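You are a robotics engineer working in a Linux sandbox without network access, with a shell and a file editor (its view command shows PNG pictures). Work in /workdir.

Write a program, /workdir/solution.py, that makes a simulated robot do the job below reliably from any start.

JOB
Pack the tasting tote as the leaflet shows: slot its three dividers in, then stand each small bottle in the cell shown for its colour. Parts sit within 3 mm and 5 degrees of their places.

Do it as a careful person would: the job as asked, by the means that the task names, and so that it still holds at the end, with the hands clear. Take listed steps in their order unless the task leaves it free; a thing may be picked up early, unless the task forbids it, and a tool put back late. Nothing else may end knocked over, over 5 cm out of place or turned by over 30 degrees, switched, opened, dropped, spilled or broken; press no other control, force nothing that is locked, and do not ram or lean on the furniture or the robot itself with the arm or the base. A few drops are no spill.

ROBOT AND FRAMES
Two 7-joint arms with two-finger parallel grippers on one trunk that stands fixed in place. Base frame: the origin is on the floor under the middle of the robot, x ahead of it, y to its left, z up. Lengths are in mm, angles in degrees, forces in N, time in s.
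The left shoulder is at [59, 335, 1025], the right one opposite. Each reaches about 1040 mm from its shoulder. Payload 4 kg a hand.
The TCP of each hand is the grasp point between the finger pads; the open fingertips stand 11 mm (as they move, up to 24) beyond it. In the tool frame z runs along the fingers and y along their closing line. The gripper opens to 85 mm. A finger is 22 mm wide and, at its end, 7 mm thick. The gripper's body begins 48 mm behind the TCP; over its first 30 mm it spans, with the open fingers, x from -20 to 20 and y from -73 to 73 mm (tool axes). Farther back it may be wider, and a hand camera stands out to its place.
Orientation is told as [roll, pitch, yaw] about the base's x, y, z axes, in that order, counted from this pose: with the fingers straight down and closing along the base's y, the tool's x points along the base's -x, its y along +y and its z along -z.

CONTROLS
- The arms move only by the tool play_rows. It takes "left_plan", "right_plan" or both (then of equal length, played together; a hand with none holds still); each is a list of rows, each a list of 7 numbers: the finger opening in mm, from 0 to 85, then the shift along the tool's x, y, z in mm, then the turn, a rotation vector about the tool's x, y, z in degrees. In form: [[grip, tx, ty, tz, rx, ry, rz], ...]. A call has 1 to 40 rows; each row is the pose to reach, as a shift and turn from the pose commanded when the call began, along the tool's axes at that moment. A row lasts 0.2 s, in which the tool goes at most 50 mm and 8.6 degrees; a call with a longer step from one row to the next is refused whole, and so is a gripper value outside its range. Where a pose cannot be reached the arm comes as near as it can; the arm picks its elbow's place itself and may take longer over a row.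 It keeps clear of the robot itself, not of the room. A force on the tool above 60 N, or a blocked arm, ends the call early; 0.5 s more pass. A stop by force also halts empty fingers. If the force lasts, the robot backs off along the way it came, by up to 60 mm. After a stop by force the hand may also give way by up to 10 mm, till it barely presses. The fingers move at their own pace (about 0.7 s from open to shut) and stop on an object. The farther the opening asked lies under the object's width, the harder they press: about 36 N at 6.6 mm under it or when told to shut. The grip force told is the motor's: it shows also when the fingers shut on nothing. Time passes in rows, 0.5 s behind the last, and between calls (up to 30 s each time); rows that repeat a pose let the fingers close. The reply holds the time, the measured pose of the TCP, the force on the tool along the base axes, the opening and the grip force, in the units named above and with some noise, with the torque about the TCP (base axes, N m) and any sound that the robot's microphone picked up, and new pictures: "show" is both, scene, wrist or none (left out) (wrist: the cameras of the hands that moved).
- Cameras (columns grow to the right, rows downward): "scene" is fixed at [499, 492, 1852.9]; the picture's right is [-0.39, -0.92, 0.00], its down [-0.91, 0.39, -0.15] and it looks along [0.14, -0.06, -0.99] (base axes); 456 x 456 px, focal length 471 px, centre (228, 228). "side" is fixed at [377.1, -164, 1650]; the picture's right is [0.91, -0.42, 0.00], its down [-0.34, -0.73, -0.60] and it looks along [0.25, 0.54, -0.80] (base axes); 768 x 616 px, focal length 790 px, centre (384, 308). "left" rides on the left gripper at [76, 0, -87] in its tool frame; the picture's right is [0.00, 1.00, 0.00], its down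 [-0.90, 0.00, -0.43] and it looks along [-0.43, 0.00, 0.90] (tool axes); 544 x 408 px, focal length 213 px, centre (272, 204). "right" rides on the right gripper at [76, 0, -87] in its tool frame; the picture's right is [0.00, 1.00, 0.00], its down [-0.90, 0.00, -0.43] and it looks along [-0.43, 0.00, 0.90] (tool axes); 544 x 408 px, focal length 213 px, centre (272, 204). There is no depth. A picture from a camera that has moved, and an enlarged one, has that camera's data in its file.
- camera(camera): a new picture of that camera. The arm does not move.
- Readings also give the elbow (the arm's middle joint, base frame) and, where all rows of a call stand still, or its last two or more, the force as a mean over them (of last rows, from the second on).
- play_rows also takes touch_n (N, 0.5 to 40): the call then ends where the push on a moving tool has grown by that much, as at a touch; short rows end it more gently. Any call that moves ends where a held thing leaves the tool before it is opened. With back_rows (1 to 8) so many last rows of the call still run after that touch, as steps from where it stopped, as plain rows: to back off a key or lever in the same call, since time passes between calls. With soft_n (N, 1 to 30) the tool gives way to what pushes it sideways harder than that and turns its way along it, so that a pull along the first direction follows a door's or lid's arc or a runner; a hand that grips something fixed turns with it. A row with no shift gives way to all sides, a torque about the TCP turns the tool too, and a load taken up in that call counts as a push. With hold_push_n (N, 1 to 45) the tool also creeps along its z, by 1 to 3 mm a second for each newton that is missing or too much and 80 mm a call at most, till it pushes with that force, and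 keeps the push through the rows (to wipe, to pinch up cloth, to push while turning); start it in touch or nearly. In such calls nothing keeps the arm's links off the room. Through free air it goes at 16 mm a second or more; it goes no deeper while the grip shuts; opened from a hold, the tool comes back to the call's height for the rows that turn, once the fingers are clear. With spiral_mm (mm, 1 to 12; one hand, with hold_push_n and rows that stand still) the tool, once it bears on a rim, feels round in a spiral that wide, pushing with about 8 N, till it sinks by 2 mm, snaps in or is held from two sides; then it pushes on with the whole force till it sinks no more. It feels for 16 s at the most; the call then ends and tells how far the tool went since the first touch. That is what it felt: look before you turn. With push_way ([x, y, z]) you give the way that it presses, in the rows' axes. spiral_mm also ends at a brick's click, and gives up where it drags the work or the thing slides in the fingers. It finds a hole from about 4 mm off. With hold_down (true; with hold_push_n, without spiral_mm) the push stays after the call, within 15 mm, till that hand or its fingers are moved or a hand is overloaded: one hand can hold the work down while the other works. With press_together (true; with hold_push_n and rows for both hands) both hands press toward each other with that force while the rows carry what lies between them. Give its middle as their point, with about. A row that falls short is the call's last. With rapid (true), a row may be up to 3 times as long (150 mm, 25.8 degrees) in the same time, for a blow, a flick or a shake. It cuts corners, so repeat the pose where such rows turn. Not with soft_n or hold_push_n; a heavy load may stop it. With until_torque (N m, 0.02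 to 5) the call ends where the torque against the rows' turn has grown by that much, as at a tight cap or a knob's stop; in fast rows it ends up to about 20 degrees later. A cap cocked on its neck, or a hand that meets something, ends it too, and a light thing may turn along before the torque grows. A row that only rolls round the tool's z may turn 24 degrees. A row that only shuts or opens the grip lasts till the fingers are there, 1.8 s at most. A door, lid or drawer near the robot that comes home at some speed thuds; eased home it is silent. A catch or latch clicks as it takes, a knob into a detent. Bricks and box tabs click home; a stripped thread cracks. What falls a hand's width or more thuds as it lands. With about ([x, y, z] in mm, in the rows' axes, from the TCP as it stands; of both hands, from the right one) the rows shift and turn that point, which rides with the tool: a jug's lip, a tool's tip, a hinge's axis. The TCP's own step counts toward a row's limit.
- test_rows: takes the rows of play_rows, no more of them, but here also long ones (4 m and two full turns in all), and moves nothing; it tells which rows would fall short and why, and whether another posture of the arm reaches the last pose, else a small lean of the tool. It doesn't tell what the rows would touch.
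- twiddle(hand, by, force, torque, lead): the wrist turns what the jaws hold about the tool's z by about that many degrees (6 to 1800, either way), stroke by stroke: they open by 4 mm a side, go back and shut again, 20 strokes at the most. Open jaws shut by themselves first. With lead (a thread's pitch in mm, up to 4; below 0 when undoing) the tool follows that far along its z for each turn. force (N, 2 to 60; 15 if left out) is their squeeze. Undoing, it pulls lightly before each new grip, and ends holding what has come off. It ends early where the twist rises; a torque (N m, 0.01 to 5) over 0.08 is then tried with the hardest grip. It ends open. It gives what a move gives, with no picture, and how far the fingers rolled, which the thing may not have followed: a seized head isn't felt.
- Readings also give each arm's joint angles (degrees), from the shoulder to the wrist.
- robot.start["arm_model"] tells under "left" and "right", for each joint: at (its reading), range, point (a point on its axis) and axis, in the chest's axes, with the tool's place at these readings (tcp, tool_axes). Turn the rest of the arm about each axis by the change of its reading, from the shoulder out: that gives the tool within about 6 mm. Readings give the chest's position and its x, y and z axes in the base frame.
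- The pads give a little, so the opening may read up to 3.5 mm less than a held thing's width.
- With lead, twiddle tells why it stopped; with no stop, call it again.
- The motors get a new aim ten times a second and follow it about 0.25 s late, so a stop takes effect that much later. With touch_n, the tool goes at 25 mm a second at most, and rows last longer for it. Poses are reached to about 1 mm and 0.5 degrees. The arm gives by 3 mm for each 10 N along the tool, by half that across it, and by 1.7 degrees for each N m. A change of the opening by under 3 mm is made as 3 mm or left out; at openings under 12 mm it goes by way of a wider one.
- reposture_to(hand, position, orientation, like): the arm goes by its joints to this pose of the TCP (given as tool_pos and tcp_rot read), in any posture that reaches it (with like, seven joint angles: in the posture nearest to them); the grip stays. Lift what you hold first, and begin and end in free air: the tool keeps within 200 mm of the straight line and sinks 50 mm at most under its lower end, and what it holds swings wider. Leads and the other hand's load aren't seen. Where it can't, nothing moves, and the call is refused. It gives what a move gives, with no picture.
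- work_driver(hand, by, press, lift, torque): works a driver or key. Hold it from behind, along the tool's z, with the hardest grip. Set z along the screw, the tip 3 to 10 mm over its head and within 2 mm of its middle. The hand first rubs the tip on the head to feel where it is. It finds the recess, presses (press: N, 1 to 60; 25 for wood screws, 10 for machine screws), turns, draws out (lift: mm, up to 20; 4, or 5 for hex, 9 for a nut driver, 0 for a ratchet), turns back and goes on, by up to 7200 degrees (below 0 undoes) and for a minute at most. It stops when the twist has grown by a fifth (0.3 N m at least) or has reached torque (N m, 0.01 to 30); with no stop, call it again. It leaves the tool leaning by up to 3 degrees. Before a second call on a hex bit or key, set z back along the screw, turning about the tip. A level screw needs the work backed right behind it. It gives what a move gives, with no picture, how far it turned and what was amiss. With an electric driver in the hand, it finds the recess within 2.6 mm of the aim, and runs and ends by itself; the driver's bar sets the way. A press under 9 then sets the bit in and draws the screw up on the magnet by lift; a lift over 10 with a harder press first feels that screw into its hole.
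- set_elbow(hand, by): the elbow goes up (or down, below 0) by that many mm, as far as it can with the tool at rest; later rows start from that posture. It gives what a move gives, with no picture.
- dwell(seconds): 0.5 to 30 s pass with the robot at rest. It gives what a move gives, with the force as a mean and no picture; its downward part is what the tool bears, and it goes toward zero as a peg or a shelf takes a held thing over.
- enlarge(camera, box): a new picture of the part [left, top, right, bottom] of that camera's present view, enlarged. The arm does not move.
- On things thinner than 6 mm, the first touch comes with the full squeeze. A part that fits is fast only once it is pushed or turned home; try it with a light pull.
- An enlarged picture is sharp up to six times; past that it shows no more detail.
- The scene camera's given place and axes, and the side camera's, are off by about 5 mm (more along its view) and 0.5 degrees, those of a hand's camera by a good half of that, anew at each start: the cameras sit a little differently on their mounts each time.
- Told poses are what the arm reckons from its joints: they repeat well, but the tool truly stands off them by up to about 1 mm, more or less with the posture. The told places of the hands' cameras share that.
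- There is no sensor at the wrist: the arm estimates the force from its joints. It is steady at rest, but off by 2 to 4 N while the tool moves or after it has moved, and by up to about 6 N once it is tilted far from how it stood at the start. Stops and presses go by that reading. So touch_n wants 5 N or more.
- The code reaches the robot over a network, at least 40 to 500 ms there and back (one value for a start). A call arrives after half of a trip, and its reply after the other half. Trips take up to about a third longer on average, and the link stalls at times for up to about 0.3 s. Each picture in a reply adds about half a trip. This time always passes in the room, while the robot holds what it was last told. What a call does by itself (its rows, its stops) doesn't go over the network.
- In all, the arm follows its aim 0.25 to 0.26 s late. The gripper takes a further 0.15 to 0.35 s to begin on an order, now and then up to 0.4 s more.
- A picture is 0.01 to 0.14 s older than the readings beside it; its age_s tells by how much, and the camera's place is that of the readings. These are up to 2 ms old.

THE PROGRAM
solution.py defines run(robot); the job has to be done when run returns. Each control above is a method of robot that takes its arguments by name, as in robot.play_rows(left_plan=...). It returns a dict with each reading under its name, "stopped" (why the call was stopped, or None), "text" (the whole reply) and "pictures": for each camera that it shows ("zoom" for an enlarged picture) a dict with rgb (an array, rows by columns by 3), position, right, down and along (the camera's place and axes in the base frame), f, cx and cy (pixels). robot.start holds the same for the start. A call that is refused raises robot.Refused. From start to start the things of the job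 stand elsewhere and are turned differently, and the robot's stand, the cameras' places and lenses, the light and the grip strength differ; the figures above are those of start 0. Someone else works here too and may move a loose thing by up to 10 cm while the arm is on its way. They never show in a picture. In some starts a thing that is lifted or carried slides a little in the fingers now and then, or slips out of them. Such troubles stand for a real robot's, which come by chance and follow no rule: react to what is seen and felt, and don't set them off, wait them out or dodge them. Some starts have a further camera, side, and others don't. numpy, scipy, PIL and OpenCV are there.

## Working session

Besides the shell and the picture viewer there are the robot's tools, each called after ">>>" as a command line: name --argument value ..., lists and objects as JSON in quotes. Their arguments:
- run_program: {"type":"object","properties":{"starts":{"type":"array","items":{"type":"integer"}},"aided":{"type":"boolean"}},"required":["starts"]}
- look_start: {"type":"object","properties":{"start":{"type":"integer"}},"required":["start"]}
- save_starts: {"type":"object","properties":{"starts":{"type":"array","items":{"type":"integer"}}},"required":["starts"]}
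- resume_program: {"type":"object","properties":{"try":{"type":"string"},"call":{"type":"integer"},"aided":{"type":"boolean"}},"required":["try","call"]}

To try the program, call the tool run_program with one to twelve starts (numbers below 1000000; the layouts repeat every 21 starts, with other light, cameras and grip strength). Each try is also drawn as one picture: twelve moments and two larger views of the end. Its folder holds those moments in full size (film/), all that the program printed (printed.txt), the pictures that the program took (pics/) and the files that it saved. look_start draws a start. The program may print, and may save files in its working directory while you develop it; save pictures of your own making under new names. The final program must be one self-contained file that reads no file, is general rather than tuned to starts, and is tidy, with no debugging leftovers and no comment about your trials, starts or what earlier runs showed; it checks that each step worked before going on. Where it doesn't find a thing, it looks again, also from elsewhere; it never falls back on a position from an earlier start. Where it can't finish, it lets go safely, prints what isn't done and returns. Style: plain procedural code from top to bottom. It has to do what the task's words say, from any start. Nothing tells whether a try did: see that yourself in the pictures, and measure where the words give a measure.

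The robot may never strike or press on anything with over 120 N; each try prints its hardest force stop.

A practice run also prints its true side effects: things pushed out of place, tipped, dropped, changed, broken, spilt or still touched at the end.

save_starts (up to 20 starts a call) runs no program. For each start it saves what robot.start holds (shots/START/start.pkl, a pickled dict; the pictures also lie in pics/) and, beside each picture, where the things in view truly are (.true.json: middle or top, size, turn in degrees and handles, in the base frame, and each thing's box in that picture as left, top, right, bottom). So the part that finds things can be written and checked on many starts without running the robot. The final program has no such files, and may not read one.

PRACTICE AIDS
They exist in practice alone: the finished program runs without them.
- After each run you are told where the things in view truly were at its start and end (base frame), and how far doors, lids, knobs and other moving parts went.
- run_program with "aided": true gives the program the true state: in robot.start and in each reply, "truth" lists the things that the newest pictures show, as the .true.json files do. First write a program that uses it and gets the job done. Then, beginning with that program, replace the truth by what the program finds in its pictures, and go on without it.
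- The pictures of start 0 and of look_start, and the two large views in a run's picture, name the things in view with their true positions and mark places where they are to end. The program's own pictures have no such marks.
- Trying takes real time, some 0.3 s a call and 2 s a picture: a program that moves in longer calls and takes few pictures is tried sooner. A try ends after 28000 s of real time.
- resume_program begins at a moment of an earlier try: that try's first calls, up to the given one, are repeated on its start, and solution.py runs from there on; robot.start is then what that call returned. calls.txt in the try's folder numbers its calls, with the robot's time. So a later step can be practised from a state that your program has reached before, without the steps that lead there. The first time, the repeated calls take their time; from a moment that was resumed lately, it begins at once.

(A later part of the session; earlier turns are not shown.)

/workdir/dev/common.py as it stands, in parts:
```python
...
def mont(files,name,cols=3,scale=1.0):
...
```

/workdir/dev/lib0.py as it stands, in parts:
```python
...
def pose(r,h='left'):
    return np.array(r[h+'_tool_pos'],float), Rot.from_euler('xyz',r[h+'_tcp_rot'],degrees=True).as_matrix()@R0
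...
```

```bash
cd /workdir; ls -la . dev runs | head -100; cat dev/p1_base.py
```

```text
.:
total 36
drwxr-xr-x  7 agent agent 4096 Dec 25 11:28 .
drwxr-xr-x 22 root  root  4096 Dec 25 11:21 ..
drwxr-xr-x  2 agent agent 4096 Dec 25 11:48 dev
drwxr-xr-x  2 agent agent 4096 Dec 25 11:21 pics
drwxr-xr-x  7 agent agent 4096 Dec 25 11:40 runs
drwxr-xr-x 42 agent agent 4096 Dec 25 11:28 shots
-rw-r--r--  1 agent agent 4888 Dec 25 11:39 solution.py
drwxr-xr-x  3 agent agent 4096 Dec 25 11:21 start0

dev:
total 17768
drwxr-xr-x 2 agent agent    4096 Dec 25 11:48 .
drwxr-xr-x 7 agent agent    4096 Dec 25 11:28 ..
-rw-r--r-- 1 agent agent    1129 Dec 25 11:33 common.py
-rw-r--r-- 1 agent agent    1344 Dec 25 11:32 e1.py
-rw-r--r-- 1 agent agent    2820 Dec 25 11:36 e2.py
-rw-r--r-- 1 agent agent    2395 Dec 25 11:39 e3.py
-rw-r--r-- 1 agent agent    1102 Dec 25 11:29 leafmont.py
-rw-r--r-- 1 agent agent 4124131 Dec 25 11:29 leafs1.png
-rw-r--r-- 1 agent agent    2493 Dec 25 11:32 lib0.py
-rw-r--r-- 1 agent agent 1569859 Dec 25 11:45 m.png
-rw-r--r-- 1 agent agent 2223733 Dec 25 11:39 m2.png
-rw-r--r-- 1 agent agent 3610734 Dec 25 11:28 m_scene1.png
-rw-r--r-- 1 agent agent 3613327 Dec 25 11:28 m_scene2.png
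-rw-r--r-- 1 agent agent 2976211 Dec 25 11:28 m_side1.png
-rw-r--r-- 1 agent agent    1485 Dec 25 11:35 meas1.py
-rw-r--r-- 1 agent agent    1192 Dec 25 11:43 meas2.py
-rw-r--r-- 1 agent agent    7147 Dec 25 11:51 p1_base.py
-rw-r--r-- 1 agent agent    8074 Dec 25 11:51 p2_move.py
-rw-r--r-- 1 agent agent     678 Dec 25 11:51 tplan.py
-rw-r--r-- 1 agent agent    1307 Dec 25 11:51 truthworld.py

runs:
total 28
drwxr-xr-x 7 agent agent 4096 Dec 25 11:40 .
drwxr-xr-x 7 agent agent 4096 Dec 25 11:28 ..
drwxr-xr-x 4 agent agent 4096 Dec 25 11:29 003_start0
drwxr-xr-x 4 agent agent 4096 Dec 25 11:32 004_start0
drwxr-xr-x 4 agent agent 4096 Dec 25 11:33 005_start0
drwxr-xr-x 4 agent agent 4096 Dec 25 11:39 006_start0
drwxr-xr-x 4 agent agent 4096 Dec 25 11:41 007_start0
"""Pack the tasting tote: three dividers into their grooves, then six bottles into their cells.

The left hand does the work. The right hand stands aside, and its camera shows how each part
hangs in the left fingers. Lengths are in mm and angles in degrees. A pose is a 4 x 4 matrix.
"""
from types import SimpleNamespace

import cv2
import numpy as np
from scipy.ndimage import gaussian_filter1d, uniform_filter1d
from scipy.spatial.transform import Rotation

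# The parts, each in its own frame: origin in the middle of its underside, z up.
# The tote's long side runs along x, and its label faces -y.
TOTE_X, TOTE_Y, TOTE_Z, TOTE_WALL, TOTE_FLOOR = 93.5, 65.0, 88.0, 10.0, 8.0
PITCH = 57.0
STAND_X, STAND_Y, STAND_Z, STAND_FLOOR, STAND_PITCH = 75.0, 59.5, 28.0, 8.0, 45.0
OUTLINE = {
    "short": [(-59.5, 0), (59.5, 0), (59.5, 95), (54.5, 100), (-54.5, 100), (-59.5, 95)],
    "long": [(-88, 0), (88, 0), (88, 95), (51, 115), (20, 122), (-20, 122), (-51, 115), (-88, 95)],
}
HEIGHT = {"short": 100.0, "long": 122.0, "bottle": 185.0}
BODY_R, CAP_R = 24.6, 12.8
COLOURS = ("red", "orange", "yellow", "green", "blue", "purple")

# The robot.
SHOULDER = np.array([59.0, 335.0, 1025.0])
UPPER_ARM, FOREARM, WRIST = 421.0, 314.5, 309.4
MAX_STRETCH = 729.0
OPENING = {"short": 14.0, "long": 18.0, "bottle": 50.0}
RELEASE = {"short": 16.0, "long": 16.0, "bottle": 38.0}


class Trouble(Exception):
    """A step failed in a way that the program cannot put right."""


# ---------------------------------------------------------------- geometry

def frame(x=0.0, y=0.0, z=0.0, yaw=0.0):
    c, s = np.cos(np.radians(yaw)), np.sin(np.radians(yaw))
    return np.array([[c, -s, 0, x], [s, c, 0, y], [0, 0, 1, z], [0, 0, 0, 1.0]])


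def nudge(d):
    """The pose of a shift d[:3] and a turn by the rotation vector d[3:]."""
    pose = frame(*d[:3])
    pose[:3, :3] = Rotation.from_rotvec(np.radians(d[3:6])).as_matrix()
    return pose


def offset(a, b):
    """Shift and rotation vector that lead from pose a to pose b, in the axes of a."""
    d = np.linalg.inv(a) @ b
    return np.r_[d[:3, 3], Rotation.from_matrix(d[:3, :3]).as_rotvec(degrees=True)]


def apply(pose, points):
    return np.asarray(points, float) @ pose[:3, :3].T + pose[:3, 3]


def raised(pose, dz):
    return frame(z=dz) @ pose


def heading(pose):
    """The compass direction of a pose's x axis, taken from its y axis, which stays level."""
    return np.degrees(np.arctan2(-pose[0, 1], pose[1, 1]))


def bearing(origin, point):
    return np.degrees(np.arctan2(point[1] - origin[1], point[0] - origin[0]))


def wrap(angle, period=360.0):
    return (angle + period / 2) % period - period / 2


def hand_pose(point, azimuth, lean):
    """The fingers point down and lean towards the azimuth; the camera is on that side."""
    return frame(*point, azimuth) @ nudge([0, 0, 0, 0, -lean, 0]) @ np.diag([1.0, -1, -1, 1])


# ---------------------------------------------------------------- solids

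def box(pose, centre, half):
    return np.linalg.inv(pose @ frame(*centre)), np.array(half, float), False


def drum(pose, radius, low, high):
    return (np.linalg.inv(pose @ frame(z=(low + high) / 2)),
            np.array([radius, radius, (high - low) / 2]), True)


def solids(kind, pose):
    if kind == "bottle":
        return [drum(pose, BODY_R, 0, 120), drum(pose, 19, 120, 133), drum(pose, CAP_R, 133, 185)]
    if kind == "short":
        return [box(pose, (0, 0, 50), (59.5, 2, 50))]
    if kind == "long":
        return [box(pose, (0, 0, z / 2), (x, 2, z / 2)) for x, z in ((88, 99), (72, 110), (50, 122))]
    if kind == "stand":
        return [box(pose, (0, 0, STAND_Z / 2), (STAND_X, STAND_Y, STAND_Z / 2))]
    t, z = TOTE_WALL / 2, TOTE_Z / 2
    return ([box(pose, (0, s * (TOTE_Y - t), z), (TOTE_X, t, z)) for s in (-1, 1)]
            + [box(pose, (s * (TOTE_X - t), 0, z), (t, TOTE_Y, z)) for s in (-1, 1)]
            + [box(pose, (s * (TOTE_X + 6), 0, 66), (6, 42, 8)) for s in (-1, 1)])


def hand_balls(opening):
    """The gripper, its camera and the wrist as balls (x, y, z, radius) in the tool frame."""
    y = opening / 2
    knuckle = np.sqrt(57.5 ** 2 - (y - 5.7) ** 2) - 77.5
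    balls = []
    for s in (-1, 1):
        for x in (-7.5, 0, 7.5):
            balls += [(x, s * (y + 3.5), knuckle + z, 3.7) for z in range(41, 6, -6)]
            balls += [(x, s * (y + 10), knuckle + z, 3.7) for z in range(34, 3, -6)]
        for t in np.linspace(0, 1, 6):
            balls += [(x, s * ((y + 7.5) * (1 - t) + 13.2 * t), knuckle * (1 - t) - 77.5 * t, 7)
                      for x in (-13, 0, 13)]
            balls += [(x, s * ((y + 27.5) * (1 - t) + 62 * t), (knuckle - 6.5) * (1 - t) - 72 * t, 7)
                      for x in (-7, 7)]
        balls += [(0, s * (y + 17), knuckle - 3, 8), (0, s * 45, -82, 18), (0, s * 15, -68, 20),
                  (62, s * 22, -160, 28), (-48, s * 10, -88, 22)]
    balls += [(0, 0, -100, 40), (-48, 0, -112, 26), (84, 0, -102, 22), (55, 0, -112, 14)]
    balls += [(0, 0, z, 47) for z in range(-140, -321, -30)]
    return np.array(balls)


def part_balls(kind):
    """A part as balls in its own frame."""
    if kind == "bottle":
        ring = [(20 * np.cos(a), 20 * np.sin(a), 4, 4.6) for a in np.arange(12) * np.pi / 6]
        return np.array(ring + [(0, 0, z, BODY_R) for z in range(25, 116, 15)]
                        + [(0, 0, z, CAP_R) for z in (145, 160, 172)])
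    half = OUTLINE[kind][1][0] - 2
    return np.array([(x, 0, z, 2.0) for x in np.linspace(-half, half, 11) for z in range(2, 100, 19)])


def placed(pose, balls):
    return np.c_[apply(pose, balls[:, :3]), balls[:, 3]]


def clearance(balls, obstacles):
    """The least gap between the balls and the solids."""
    least = 99.0
    for inverse, half, is_round in obstacles:
        q = np.abs(apply(inverse, balls[:, :3]))
        if is_round:
            q = np.c_[np.hypot(q[:, 0], q[:, 1]), q[:, 2]] - half[1:]
        else:
            q -= half
        gap = np.linalg.norm(np.maximum(q, 0), axis=1) + np.minimum(q.max(1), 0) - balls[:, 3]
        least = min(least, gap.min())
    return least


def hidden(eye, points, obstacles, balls=None):
    """Which of the points a solid or a ball hides from the eye."""
    out = np.zeros(len(points), bool)
    length = np.linalg.norm(points - eye, axis=1)
    end = 1 - 1.0 / length
    for inverse, half, is_round in obstacles:
        a = apply(inverse, eye)
        d = apply(inverse, points) - a + 1e-9
        t0, t1 = (-half - a) / d, (half - a) / d
        enter = np.maximum(np.minimum(t0, t1).max(1), 0)
        leave = np.minimum(np.maximum(t0, t1).min(1), end)
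        hit = enter < leave
        if is_round:
            t = np.clip(-(d[:, :2] @ a[:2]) / (d[:, :2] ** 2).sum(1), enter, leave)
            hit &= np.linalg.norm(a[:2] + t[:, None] * d[:, :2], axis=1) < half[0]
        out |= hit
    if balls is not None:
        c = balls[:, :3] - eye
        along = (points - eye) / length[:, None] @ c.T
        miss = (c ** 2).sum(1) - along ** 2
        out |= ((miss < balls[:, 3] ** 2) & (along > 0) & (along < length[:, None])).any(1)
    return out
```

```bash
cd /workdir; cat dev/p2_move.py; cat dev/truthworld.py dev/tplan.py dev/common.py
```

```text
# ---------------------------------------------------------------- moving

def note(w, reply):
    """Keep the newest readings."""
    for hand in ("left", "right"):
        if hand + "_tool_pos" in reply:
            pose = frame(*reply[hand + "_tool_pos"])
            turn = Rotation.from_euler("xyz", reply[hand + "_tcp_rot"], degrees=True)
            pose[:3, :3] = turn.as_matrix() @ np.diag([-1.0, 1, -1])
            w.pose[hand] = pose
            w.width[hand] = reply[hand + "_grip_width"]


def move(w, path, grip, hand="left", speed=40.0, **options):
    """Go through the poses on straight lines. Returns why the arm stopped short, or None."""
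    steps, last = [], w.aim[hand]
    for goal in path:
        d = offset(last, goal)
        n = int(np.ceil(max(np.linalg.norm(d[:3]) / speed, np.linalg.norm(d[3:]) / 8, 0.5)))
        steps += [last @ nudge(d * (k + 1) / n) for k in range(n)]
        last = goal
    while steps:
        rows = []
        while steps and len(rows) < 39 and (not rows or np.linalg.norm(rows[-1][4:]) < 150):
            last = steps.pop(0)
            rows.append([float(grip), *offset(w.aim[hand], last).tolist()])
        reply = w.robot.play_rows(**{hand + "_plan": rows + rows[-1:]}, **options)
        note(w, reply)
        lag = offset(last, w.pose[hand])
        short = np.linalg.norm(lag[:3]) > 6 or np.linalg.norm(lag[3:]) > 2.5
        if reply["stopped"] or short:
            w.aim[hand] = w.pose[hand]
            return reply["stopped"] or "the pose is out of reach"
        w.aim[hand] = last @ nudge(lag * 0.4)
    return None


def set_grip(w, grip):
    """Open or shut the left fingers where they are. Returns the opening."""
    note(w, w.robot.play_rows(left_plan=[[float(grip), 0, 0, 0, 0, 0, 0]] * 3))
    return w.width["left"]


def swing(start, goal):
    """Poses from start to goal that never turn the wrist through the back."""
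    turn = heading(goal) - heading(start)
    if abs(turn) < 100:
        return [goal]
    middle = frame(yaw=turn / 2) @ start
    middle[:3, 3] = (start[:3, 3] + goal[:3, 3]) / 2
    return [middle, goal]


def unwind(w, hand, point, azimuth, lean):
    """From the start posture, rise and turn the last joint back to the middle of its range."""
    joint = w.robot.start["arm_model"][hand]
    start = w.pose[hand]
    side = SHOULDER * (1, 1 if hand == "left" else -1, 1)
    wound = bearing(side, start[:3, 3]) + joint["at"][6] * np.sign(joint["axis"][6][2])
    wound += wrap(heading(start) - wound)
    top = np.array([start[0, 3], start[1, 3], max(start[2, 3], w.table + 340)])
    path = [raised(start, top[2] - start[2, 3])]
    for t in np.arange(1, 7) / 6:
        path.append(hand_pose(top + t * (point - top), wound + t * (azimuth - wound),
                              lean * max(0, 2 * t - 1)))
    stopped = move(w, path, 85, hand)
    if stopped:
        raise Trouble(f"the {hand} hand did not get to its place: {stopped}")


# ---------------------------------------------------------------- planning

def wrist_offset(pose):
    return pose[:3, 3] - WRIST * pose[:3, 2] - SHOULDER


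def within_reach(pose):
    """The pose, drawn level towards the shoulder as far as the arm's length demands."""
    d = wrist_offset(pose)
    level = np.hypot(d[0], d[1])
    excess = max(0.0, level - np.sqrt(MAX_STRETCH ** 2 - d[2] ** 2))
    return frame(*(-d[:2] * excess / level)) @ pose


def strain(pose):
    """A cost for postures near the arm's limits, with the elbow up."""
    d = wrist_offset(pose)
    length = min(np.linalg.norm(d), UPPER_ARM + FOREARM - 1)
    inner = np.arccos(np.clip((FOREARM ** 2 + length ** 2 - UPPER_ARM ** 2) / (2 * FOREARM * length), -1, 1))
    slope = np.arcsin(np.clip(d[2] / length, -1, 1)) - inner
    forearm = np.r_[d[:2] / np.hypot(d[0], d[1]) * np.cos(slope), np.sin(slope)]
    bend = np.degrees(np.arccos(np.clip(forearm @ pose[:3, 2], -1, 1)))
    twist = abs(wrap(heading(pose) - bearing((0, 0), d)))
    return (max(0, length - 700) * 0.15 + max(0, 330 - length) * 0.3 + max(0, 25 - bend)
            + max(0, bend - 105) * 3 + max(0, twist - 100) + twist * 0.03)


def surroundings(w, without=None):
    """The solids of all that stands on the table."""
    things = [("tote", w.tote), ("stand", w.stand)]
    things += [(p.kind, where(w, p)) for p in w.parts if p is not without and p.state != "held"]
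    return [s for kind, pose in things if pose is not None for s in solids(kind, pose)]


def where(w, part):
    if part.state == "packed":
        return w.tote @ part.seat
    return w.pose["left"] @ part.in_hand if part.state == "held" else part.pose


def column(pose, straight, top):
    """Poses from one straight upwards, then on to the height top, within reach. None if it isn't."""
    heights = np.r_[0, min(20, straight), np.linspace(straight, max(straight, top - pose[2, 3]), 5)]
    poses = [within_reach(raised(pose, h)) for h in heights]
    return poses if np.allclose(poses[2][:2, 3], pose[:2, 3]) else None


def column_cost(w, poses, kind, grasp, opening, obstacles):
    """How poor a column is for the open hand, and for the hand with the part above its first poses."""
    if poses is None:
        return np.inf
    hand, part = hand_balls(opening), placed(np.linalg.inv(grasp), part_balls(kind))
    gap = clearance(np.vstack([placed(p, hand) for p in poses]), obstacles)
    if gap < 1.5:
        return np.inf
    drawn = np.linalg.norm(poses[-1][:2, 3] - poses[0][:2, 3])
    if drawn > 1 and clearance(np.vstack([placed(p, part) for p in poses[2:]]), obstacles) < 4:
        return np.inf
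    return (max(0, 10 - gap) ** 2 * 0.5 + drawn * 0.3
            + max(strain(poses[0]), strain(poses[-1])) + 0.5 * strain(poses[2]))


def grasps(kind):
    """The tool's possible poses in a part's frame, each with a cost."""
    if kind == "bottle":
        return [(hand_pose((-2, 0, 185 - depth), 0, lean), 0.5 * abs(lean - 25) + 10 - depth)
                for lean in range(10, 61, 5) for depth in (10, 4)]
    top = np.array(OUTLINE[kind][2:])[::-1]
    return [(hand_pose((x, 0, np.interp(x, *top.T) - depth), 0, lean),
             0.4 * abs(lean - 5) + 0.3 * abs(x) + 2 * (6 - depth))
            for lean in range(0, 51, 5) for x in (0, -15, 15, -30, 30) for depth in (6, 0)]


def turned_ways(kind, pose):
    """The poses that leave a part looking the same."""
    if kind == "bottle":
        radial = bearing(SHOULDER, pose[:3, 3]) - heading(pose)
        return [pose @ frame(yaw=radial + a) for a in range(-90, 91, 15)]
    ways = [pose, pose @ frame(yaw=180)]
    return [p for p in ways if abs(wrap(heading(p) - bearing(SHOULDER, p[:3, 3]))) < 115]


def entry_height(part):
    """How far above its seat a part hangs just clear of what it goes into."""
    return {"short": TOTE_Z - TOTE_FLOOR, "long": HEIGHT["short"], "bottle": HEIGHT["long"]}[part.kind] + 8


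def best_column(w, part, pose, grasp, opening, straight, obstacles):
    """The cheapest column over a place, as (cost, poses)."""
    top = w.table + 208 + grasp[2, 3]
    columns = [column(way @ grasp, straight, top) for way in turned_ways(part.kind, pose)]
    costs = [column_cost(w, c, part.kind, grasp, opening, obstacles) for c in columns]
    return min(costs), columns[int(np.argmin(costs))]


def plan_part(w, part):
    """Choose one grasp that serves both for taking the part and for setting it in."""
    obstacles = surroundings(w, without=part)
    best = SimpleNamespace(cost=np.inf)
    for grasp, cost in sorted(grasps(part.kind), key=lambda g: g[1]):
        if cost >= best.cost:
            break
        put_cost, put = best_column(w, part, w.tote @ part.seat, grasp, RELEASE[part.kind],
                                    entry_height(part), obstacles)
        if cost + put_cost < best.cost:
            take_cost, take = best_column(w, part, part.pose, grasp, OPENING[part.kind], 35, obstacles)
            if cost + put_cost + take_cost < best.cost:
                best = SimpleNamespace(cost=cost + put_cost + take_cost, grasp=grasp, take=take, put=put)
    return best


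NAMES={'raspberry':'red','rosehip':'orange','dandelion':'yellow','gooseberry':'green','blueberry':'blue','elderberry':'purple'}
PLAN=[['purple','green','red'],['yellow','blue','orange']]
def tpose(t,h): return frame(t['centre'][0],t['centre'][1],t['centre'][2]-h/2,t['yaw'])
def world_from_truth(w,T):
    w.table=740.
    w.tote=tpose([t for t in T if 'tote' in t['name']][0],88)@frame(y=.5)
    ds=sorted([t for t in T if t['name']=='short divider'],key=lambda t:t['centre'][1])+[t for t in T if t['name']=='long divider']
    w.parts=[]
    far=1 if (w.tote[:2,0]@(w.tote[:2,3]-SHOULDER[:2]))>0 else -1
    for t,seat in zip(ds,[frame(far*28.5,0,8,90),frame(-far*28.5,0,8,90),frame(0,0,8,0)]):
        k=t['name'].split()[0]
        w.parts.append(SimpleNamespace(kind=k,name=t['name'],pose=tpose(t,HEIGHT[k])@frame(y=-1.3),seat=seat,state='waiting'))
    w.stand=w.parts[1].pose@frame(z=-8)
    for r,row in enumerate(PLAN):
        ps=[]
        for c,col in enumerate(row):
            t=[t for t in T if NAMES.get(t['name'].split()[1])==col][0]
            ps.append(SimpleNamespace(kind='bottle',name=t['name'],colour=col,pose=frame(*t['centre'][:2],740),seat=frame((c-1)*57,28.5-57*r,8),state='waiting'))
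        w.parts+=sorted(ps,key=lambda p:-np.linalg.norm((w.tote@p.seat)[:2,3]-SHOULDER[:2]))
from common import *
import time
exec(open('p1_base.py').read()+open('p2_move.py').read()+open('truthworld.py').read())
for s in range(21):
    w=SimpleNamespace(); world_from_truth(w,truth(s)); out=[]; t0=time.time()
    for p in w.parts:
        b=plan_part(w,p)
        if b.cost<np.inf:
            lean=np.degrees(np.arccos(-b.grasp[2,2]))
            out.append(f"{b.cost:3.0f}/{lean:2.0f}/{b.grasp[0,3]:.0f}/{HEIGHT[p.kind]-b.grasp[2,3]:.0f}/{np.linalg.norm(wrist_offset(b.put[2])):.0f}/{np.linalg.norm(b.put[-1][:2,3]-b.put[0][:2,3]):.0f}")
        else: out.append('NONE')
        p.state='packed'
    print(s,' '.join(f'{o:19s}' for o in out),round(time.time()-t0,1))
import pickle, json, numpy as np, cv2, glob, os
from PIL import Image
def load(s): return pickle.load(open(f'/workdir/shots/{s}/start.pkl','rb'))
def truth(s):
    T={}
    for f in glob.glob(f'/workdir/shots/{s}/pics/*.true.json'):
        for t in json.load(open(f))['things']:
            T[(t['name'],tuple(t['centre']))]=t
    return list(T.values())
def save(name,img): Image.fromarray(np.asarray(img).astype(np.uint8)).save('/workdir/dev/'+name)
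def mont(files,name,cols=3,scale=1.0):
    ims=[cv2.imread(f)[...,::-1] if isinstance(f,str) else f for f in files]
    h=max(i.shape[0] for i in ims); w=max(i.shape[1] for i in ims)
    out=[]
    for f,i in zip(files,ims):
        o=np.zeros((h,w,3),np.uint8); o[:i.shape[0],:i.shape[1]]=i
        if scale!=1: o=cv2.resize(o,None,fx=scale,fy=scale,interpolation=cv2.INTER_AREA if scale<1 else cv2.INTER_CUBIC)
        if isinstance(f,str): cv2.putText(o,os.path.basename(f)[:-4],(5,18),0,0.6,(255,0,255),1)
        out.append(o)
    while len(out)%cols: out.append(np.zeros_like(out[0]))
    save(name,np.vstack([np.hstack(out[i:i+cols]) for i in range(0,len(out),cols)]))
```

```bash
cd /workdir; cat dev/lib0.py dev/e3.py; cat shots/0/pics/*scene*.true.json | python3 -m json.tool | head -120; ls runs/007_start0 runs/007_start0/*/ | head -80
```

```text
import numpy as np, cv2, pickle
from scipy.spatial.transform import Rotation as Rot
R0=np.diag([-1.,1,-1])
def rot(axis,deg):
    return Rot.from_rotvec(np.asarray(axis,float)*np.radians(deg)).as_matrix()
def pose(r,h='left'):
    return np.array(r[h+'_tool_pos'],float), Rot.from_euler('xyz',r[h+'_tcp_rot'],degrees=True).as_matrix()@R0
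def tool(az,tilt,roll=0):
    # fingers lean away along azimuth az; camera on the far side
    return rot([0,0,1],az)@rot([0,1,0],-tilt)@np.diag([1.,-1,-1])@rot([0,0,1],roll)
class S: pass
def go(robot,h,p,R,grip,step=45,astep=8,**kw):
    while True:
        p0,Ra=pose(S.r,h)
        d=Ra.T@(np.asarray(p,float)-p0); rv=Rot.from_matrix(Ra.T@R).as_rotvec(degrees=True)
        n=max(1,int(np.ceil(max(np.linalg.norm(d)/step,np.linalg.norm(rv)/astep))))
        rows=[[grip,*(d*i/n),*(rv*i/n)] for i in range(1,min(n,38)+1)]
        rows+=[rows[-1]]
        S.r=robot.play_rows(**{h+'_plan':[[float(v) for v in r] for r in rows]},**kw)
        p1,R1=pose(S.r,h)
        print('go',h,np.round(p,1),'err',np.round(p1-p,1),np.round(Rot.from_matrix(R1@R.T).as_rotvec(degrees=True),2),S.r['stopped'],S.r[h+'_joint angles'],'F',S.r[h+'_contact_force'],'w',S.r[h+'_grip_width'],S.r['time'])
        if n<=38 or S.r['stopped']: return S.r
def proj(pic,P):
    q=np.asarray(P,float)-pic['position']
    z=q@pic['along']
    return np.stack([q@pic['right']/z*pic['f']+pic['cx'],q@pic['down']/z*pic['f']+pic['cy']],-1)
LOG=[]
def snap(robot,cam,name,P=None,size=None):
    if P is None:
        r=robot.camera(camera=cam); pic=r['pictures'][cam]
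    else:
        if cam in('left','right'):
            p,R=pose(S.r,cam)
            base=dict(position=p+R@[76,0,-87],right=R@[0,1,0],down=R@[-.904,0,-.428],along=R@[-.428,0,.904],f=213.1,cx=272,cy=204); W,H=544,408
        else:
            base=robot.start['pictures'][cam]; H,W=base['rgb'].shape[:2]
        u,v=proj(base,P); w=size*base['f']/((np.array(P)-base['position'])@base['along']); w=min(w,W); hh=w*H/W
        u=np.clip(u,w/2,W-w/2); v=np.clip(v,hh/2,H-hh/2)
        r=robot.enlarge(camera=cam,box=[float(u-w/2),float(v-hh/2),float(u+w/2),float(v+hh/2)]); pic=r['pictures']['zoom']
    if 'left_tool_pos' in r: S.r=r
    r={**S.r,**r}
    cv2.imwrite(name+'.png',pic['rgb'][...,::-1])
    LOG.append(dict(name=name,cam=cam,pic=pic,r={k:v for k,v in r.items() if k!='pictures'}))
    pickle.dump(LOG,open('log.pkl','wb'))
    return pic
def th(r,name): return [t for t in r['truth'] if name in t['name']]
def show(name,lab=''):
    print('   T',lab,[(t['centre'],t['yaw'],t['tilt']) for t in th(S.r,name)])
def run(robot):
    S.r=robot.start
    go(robot,'right',[450,-200,1150],rot([0,0,1],-90)@R0,85)
    go(robot,'right',[520,-70,1090],tool(70,60),85)
    go(robot,'left',[450,450,1080],rot([0,0,1],-90)@R0,85)
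    go(robot,'left',[560,400,1100],tool(0,25),85)
    ST=np.array([620,230,1060.])
    go(robot,'left',ST,tool(-20,0),45)
    snap(robot,'right','g0');snap(robot,'right','g1',ST+[0,0,70],300)
    go(robot,'left',ST,tool(70,0),45)
    snap(robot,'right','g2',ST+[0,0,70],300)
    snap(robot,'scene','s')
    ds=sorted(th(S.r,'short'),key=lambda t:t['centre'][1])[:1]+th(S.r,'long')
    for k,d in enumerate(ds):
        c=np.array(d['centre']); H=d['size'][2]; yaw=d['yaw']
        n=np.array([-np.sin(np.radians(yaw)),np.cos(np.radians(yaw)),0])
        tilt=10
        top=c+[0,0,H/2-3]-n*1.5
        R=tool(yaw,tilt)
        go(robot,'left',top+[0,0,150],R,20)
        go(robot,'left',top,R,20)
        go(robot,'left',top,R,0)
        go(robot,'left',top+[0,0,160],R,0); show(d['name'],'lifted')
        go(robot,'left',ST+[0,0,20],tool(-20,tilt),0); show(d['name'],'station')
        snap(robot,'right',f'p{k}c',ST-[0,0,30],170+50*k)
        go(robot,'left',top+[0,0,160],R,0)
        go(robot,'left',top+[0,0,30],R,0)
        go(robot,'left',top,R,0,touch_n=8)
        go(robot,'left',top,R,20)
        go(robot,'left',top+[0,0,160],R,20);show(d['name'],'back');show('stand')
    b=th(S.r,'elder')[0]
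    top=np.array(b['centre']); top[2]=922
    R=tool(0,30)
    go(robot,'left',top+[0,0,100],R,50)
    snap(robot,'left','b0')
    go(robot,'left',top+[0,0,40],R,50)
    snap(robot,'left','b1')
    go(robot,'left',top,R,50)
    snap(robot,'left','b2')
    go(robot,'left',top,R,0); show('elder')
    snap(robot,'left','b3')
    go(robot,'left',top+[0,0,210],R,0); show('elder'); print(robot.dwell(seconds=0.5)['left_contact_force'])
    go(robot,'left',ST+[0,0,90],tool(-20,30),0); show('elder')
    snap(robot,'right','b4',ST+[0,0,10],300)
    snap(robot,'left','b5')
    go(robot,'left',[737+28.5,382+57,1040],tool(0,30),0); show('elder')
    snap(robot,'left','b6')
    go(robot,'left',[737+28.5,382+57,925],tool(0,30),0,step=5,touch_n=8); show('elder')
    snap(robot,'left','b7')
    p,_=pose(S.r)
    go(robot,'left',p,R,40);go(robot,'left',p+[0,0,50],R,40); show('elder')
{
    "time_s": 0.0,
    "things": [
        {
            "name": "tasting tote",
            "centre": [
                737.0,
                382.0,
                784.0
            ],
            "size": [
                211.0,
                131.0,
                88.0
            ],
            "yaw": -89.0,
            "tilt": 0,
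            "foot_top_z": [
                740.0,
                828.0
            ],
            "box": [
                179,
                138,
                280,
                229
            ]
        },
        {
            "name": "short divider",
            "centre": [
                626.0,
                641.0,
                798.0
            ],
            "size": [
                119.0,
                4.0,
                100.0
            ],
            "yaw": -33.0,
            "tilt": 2,
            "foot_top_z": [
                748.0,
                848.0
            ],
            "box": [
                132,
                245,
                151,
                300
            ]
        },
        {
            "name": "short divider",
            "centre": [
                602.0,
                603.0,
                798.0
            ],
            "size": [
                119.0,
                4.0,
                100.0
            ],
            "yaw": -33.0,
            "tilt": 2,
            "foot_top_z": [
                748.0,
                848.0
            ],
            "box": [
                153,
                248,
                170,
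                303
            ]
        },
        {
            "name": "long divider",
            "centre": [
                650.0,
                679.0,
                809.0
            ],
            "size": [
                176.0,
                4.0,
                122.0
            ],
            "yaw": -33.0,
            "tilt": 2,
            "foot_top_z": [
                748.0,
                870.0
            ],
            "box": [
                108,
                228,
                136,
                310
            ]
        },
        {
            "name": "small elderberry bottle",
            "centre": [
                591.0,
                373.0,
                832.0
            ],
            "size": [
                49.0,
                49.0,
                185.0
            ],
            "yaw": 7.0,
            "tilt": 0,
            "foot_top_z": [
                740.0,
                925.0
runs/007_start0:
b0.png
b1.png
b2.png
b3.png
b4.png
b5.png
b6.png
b7.png
calls.txt
film
film.png
g0.png
g1.png
g2.png
log.pkl
p0c.png
p1c.png
pics
printed.txt
s.png
solution.py

runs/007_start0/film/:
00_0s.png
01_6s.png
02_17s.png
03_18s.png
04_23s.png
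05_34s.png
06_40s.png
07_53s.png
08_58s.png
09_64s.png
10_76s.png
11_78s.png

runs/007_start0/pics/:
000_left.json
000_left.png
000_right.json
000_right.png
000_scene.json
000_scene.png
000_side.json
000_side.png
008_right.json
008_right.png
009_zoom.json
009_zoom.png
012_zoom.json
012_zoom.png
013_scene.json
013_scene.png
021_zoom.json
021_zoom.png
035_zoom.json
035_zoom.png
044_left.json
044_left.png
046_left.json
046_left.png
048_left.json
048_left.png
050_left.json
050_left.png
055_zoom.json
055_zoom.png
056_left.json
056_left.png
059_left.json
059_left.png
062_left.json
062_left.png
```

View /workdir/start0/pics/000_side.png

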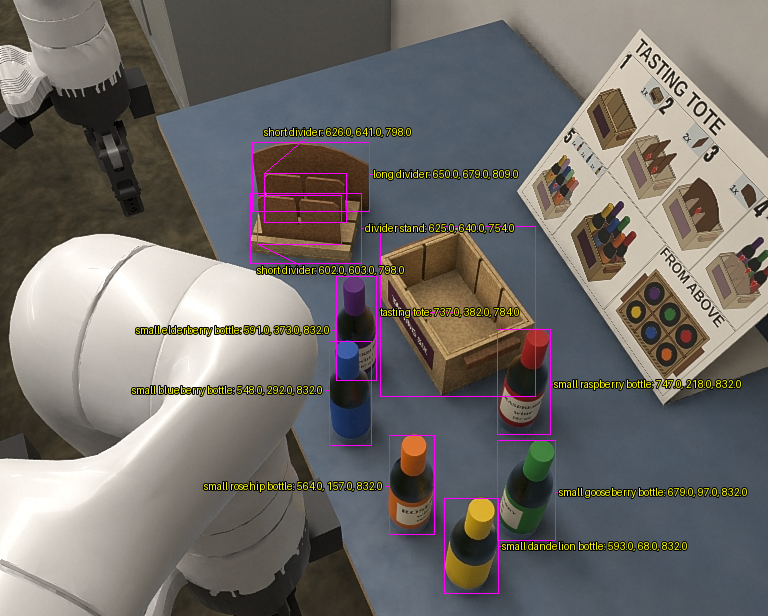

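View /workdir/dev/m.png

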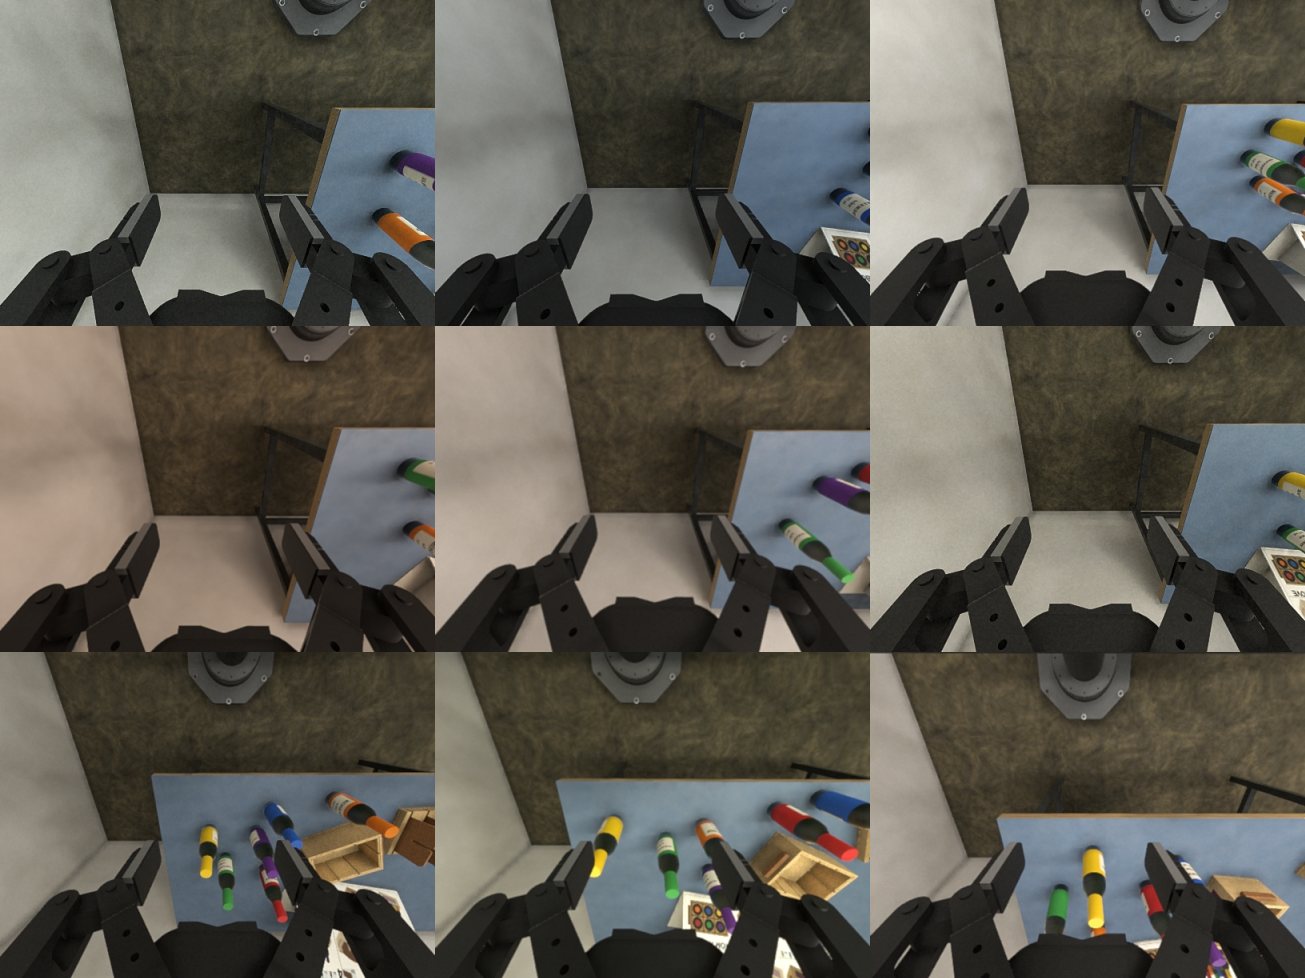

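```bash
cd /workdir/dev; python3 - <<'E'
s=open('p1_base.py').read()
s=s.replace('''    """The compass direction of a pose's x axis, taken from its y axis, which stays level."""
    return np.degrees(np.arctan2(-pose[0, 1], pose[1, 1]))''','''    """The compass direction of a pose's x axis."""
    return np.degrees(np.arctan2(pose[1, 0], pose[0, 0]))''')
open('p1_base.py','w').write(s)
E
python3 tplan.py
```

```text
0   6/10/0/6/663/0     51/10/0/0/662/0     46/20/0/6/723/33     1/25/-2/10/658/0    0/25/-2/10/653/0    1/25/-2/10/658/0    0/25/-2/10/608/0    2/25/-2/10/604/0    2/25/-2/10/608/0  1.4
1  59/45/0/6/714/13    65/10/0/0/713/28    10/20/0/6/671/0      6/30/-2/10/680/0    0/25/-2/10/658/0    0/25/-2/10/612/0   12/40/-2/10/676/0    7/30/-2/10/674/0    2/25/-2/10/651/0  2.2
2   6/10/0/6/667/0     41/ 5/0/0/654/0      7/10/0/6/672/0      0/25/-2/10/620/0    1/25/-2/10/588/0    0/25/-2/10/558/0   10/40/-2/10/645/0    3/25/-2/10/631/0    1/25/-2/10/603/0  1.6
3   7/15/0/6/669/0     46/10/0/0/668/0     16/20/0/6/694/2      0/25/-2/10/642/0    0/25/-2/10/617/0    0/25/-2/10/596/0    5/30/-2/10/664/0    2/25/-2/10/662/0    6/35/-2/10/595/0  1.7
4   3/10/0/6/626/0     46/10/0/0/622/0     12/15/0/6/682/0      2/25/-2/10/624/0    2/25/-2/10/617/0    1/25/-2/10/615/0    1/25/-2/10/576/0    1/25/-2/10/569/0    0/25/-2/10/566/0  1.2
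5   4/10/0/6/656/0     43/ 5/0/0/653/0      8/10/0/6/677/0      0/25/-2/10/609/0    8/35/-2/10/557/0    7/35/-2/10/535/0    2/25/-2/10/656/0    1/25/-2/10/631/0    2/25/-2/10/605/0  1.7
6   4/10/0/6/644/0     50/ 5/0/0/655/0     14/20/0/6/672/0      2/25/-2/10/642/0    0/25/-2/10/626/0    0/25/-2/10/615/0    4/30/-2/10/575/0    0/25/-2/10/579/0    8/35/-2/10/541/0  1.8
7   6/10/0/6/625/0     55/10/0/0/580/0     14/20/0/6/559/0      0/25/-2/10/606/0    0/25/-2/10/566/0    0/25/-2/10/529/0    0/25/-2/10/581/0    2/25/-2/10/540/0    6/30/-2/10/498/0  1.6
8  24/25/0/6/707/16    51/ 0/0/0/669/0      5/10/0/6/657/0      0/25/-2/10/664/0    0/25/-2/10/615/0    0/25/-2/10/568/0    0/25/-2/10/657/0    2/25/-2/10/608/0    0/25/-2/10/560/0  2.1
9   7/15/0/6/661/0     43/10/0/0/649/0      9/15/0/6/674/0      2/25/-2/10/634/0    0/25/-2/10/602/0    0/25/-2/10/573/0    3/25/-2/10/677/0    3/25/-2/10/646/0    1/25/-2/10/619/0  1.3
10   7/ 5/0/6/676/0     45/ 5/0/0/629/0      5/10/0/6/631/0      0/25/-2/10/617/0    0/25/-2/10/572/0    0/25/-2/10/529/0    3/25/-2/10/656/0    2/25/-2/10/612/0    3/25/-2/10/591/0  1.4
11   3/ 5/0/6/660/0     52/ 5/0/0/659/0     36/20/0/6/695/2      0/25/-2/10/631/0    2/25/-2/10/626/0    1/25/-2/10/631/0    2/25/-2/10/582/0    8/35/-2/10/551/0    1/25/-2/10/582/0  2.4
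12   6/10/0/6/670/0     49/10/0/0/668/0     43/20/0/6/728/38     0/25/-2/10/615/0   10/35/-2/10/584/0    1/25/-2/10/613/0    1/25/-2/10/665/0    2/25/-2/10/659/0    1/25/-2/10/663/0  1.7
13 NONE                 67/ 5/0/0/688/3     15/20/0/6/623/0      2/25/-2/10/679/0    3/30/-2/10/602/0    2/25/-2/10/580/0    4/25/-2/10/686/0    1/25/-2/10/636/0    2/25/-2/10/587/0  2.0
14   7/ 5/0/6/676/0     44/ 0/0/0/627/0      1/ 5/0/6/641/0      2/30/-2/10/597/0    0/25/-2/10/576/0    0/25/-2/10/529/0    0/25/-2/10/619/0    2/25/-2/10/570/0    0/25/-2/10/524/0  1.7
15  21/20/0/6/707/19    46/ 5/0/0/680/0      7/15/0/6/653/0      2/30/-2/10/656/0    0/25/-2/10/636/0    2/25/-2/10/591/0    1/25/-2/10/668/0    0/25/-2/10/620/0    0/25/-2/10/573/0  1.7
16  44/40/0/6/727/30    62/15/0/0/692/5      8/15/0/6/670/0      5/30/-2/10/675/0    4/30/-2/10/626/0    0/25/-2/10/605/0   14/45/-2/10/622/0    1/25/-2/10/641/0    0/25/-2/10/593/0  1.9
17   6/15/0/6/648/0     50/10/0/0/654/0     17/20/0/6/690/0      0/25/-2/10/623/0    0/25/-2/10/603/0    0/25/-2/10/587/0    8/35/-2/10/621/0    1/25/-2/10/649/0    0/25/-2/10/634/0  1.5
18   1/ 5/0/6/571/0     40/ 5/0/0/558/0      5/ 5/0/6/597/0      0/25/-2/10/553/0    0/25/-2/10/538/0    8/35/-2/10/502/0    6/30/-2/10/506/0    2/25/-2/10/499/0    1/25/-2/10/489/0  1.6
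19   1/ 5/0/6/662/0     41/ 5/0/0/660/0     25/ 5/0/6/698/9      0/25/-2/10/584/0    0/25/-2/10/579/0    1/25/-2/10/583/0    1/25/-2/10/633/0    3/30/-2/10/601/0    2/25/-2/10/632/0  1.5
20   8/15/0/6/637/0     59/15/0/0/597/0     19/20/0/6/610/0      2/30/-2/10/614/0    0/25/-2/10/605/0    0/25/-2/10/572/0    2/25/-2/10/609/0    0/25/-2/10/572/0   10/40/-2/10/489/0  2.0
```

```bash
cd /workdir/dev; python3 - <<'E'
from common import *
mont([f'/workdir/runs/007_start0/{n}.png' for n in 'g1 p0c p1c b0 b1 b2 b4 b5 b6'.split()],'m.png',3,0.8)
E
```

```text
(no output)
```

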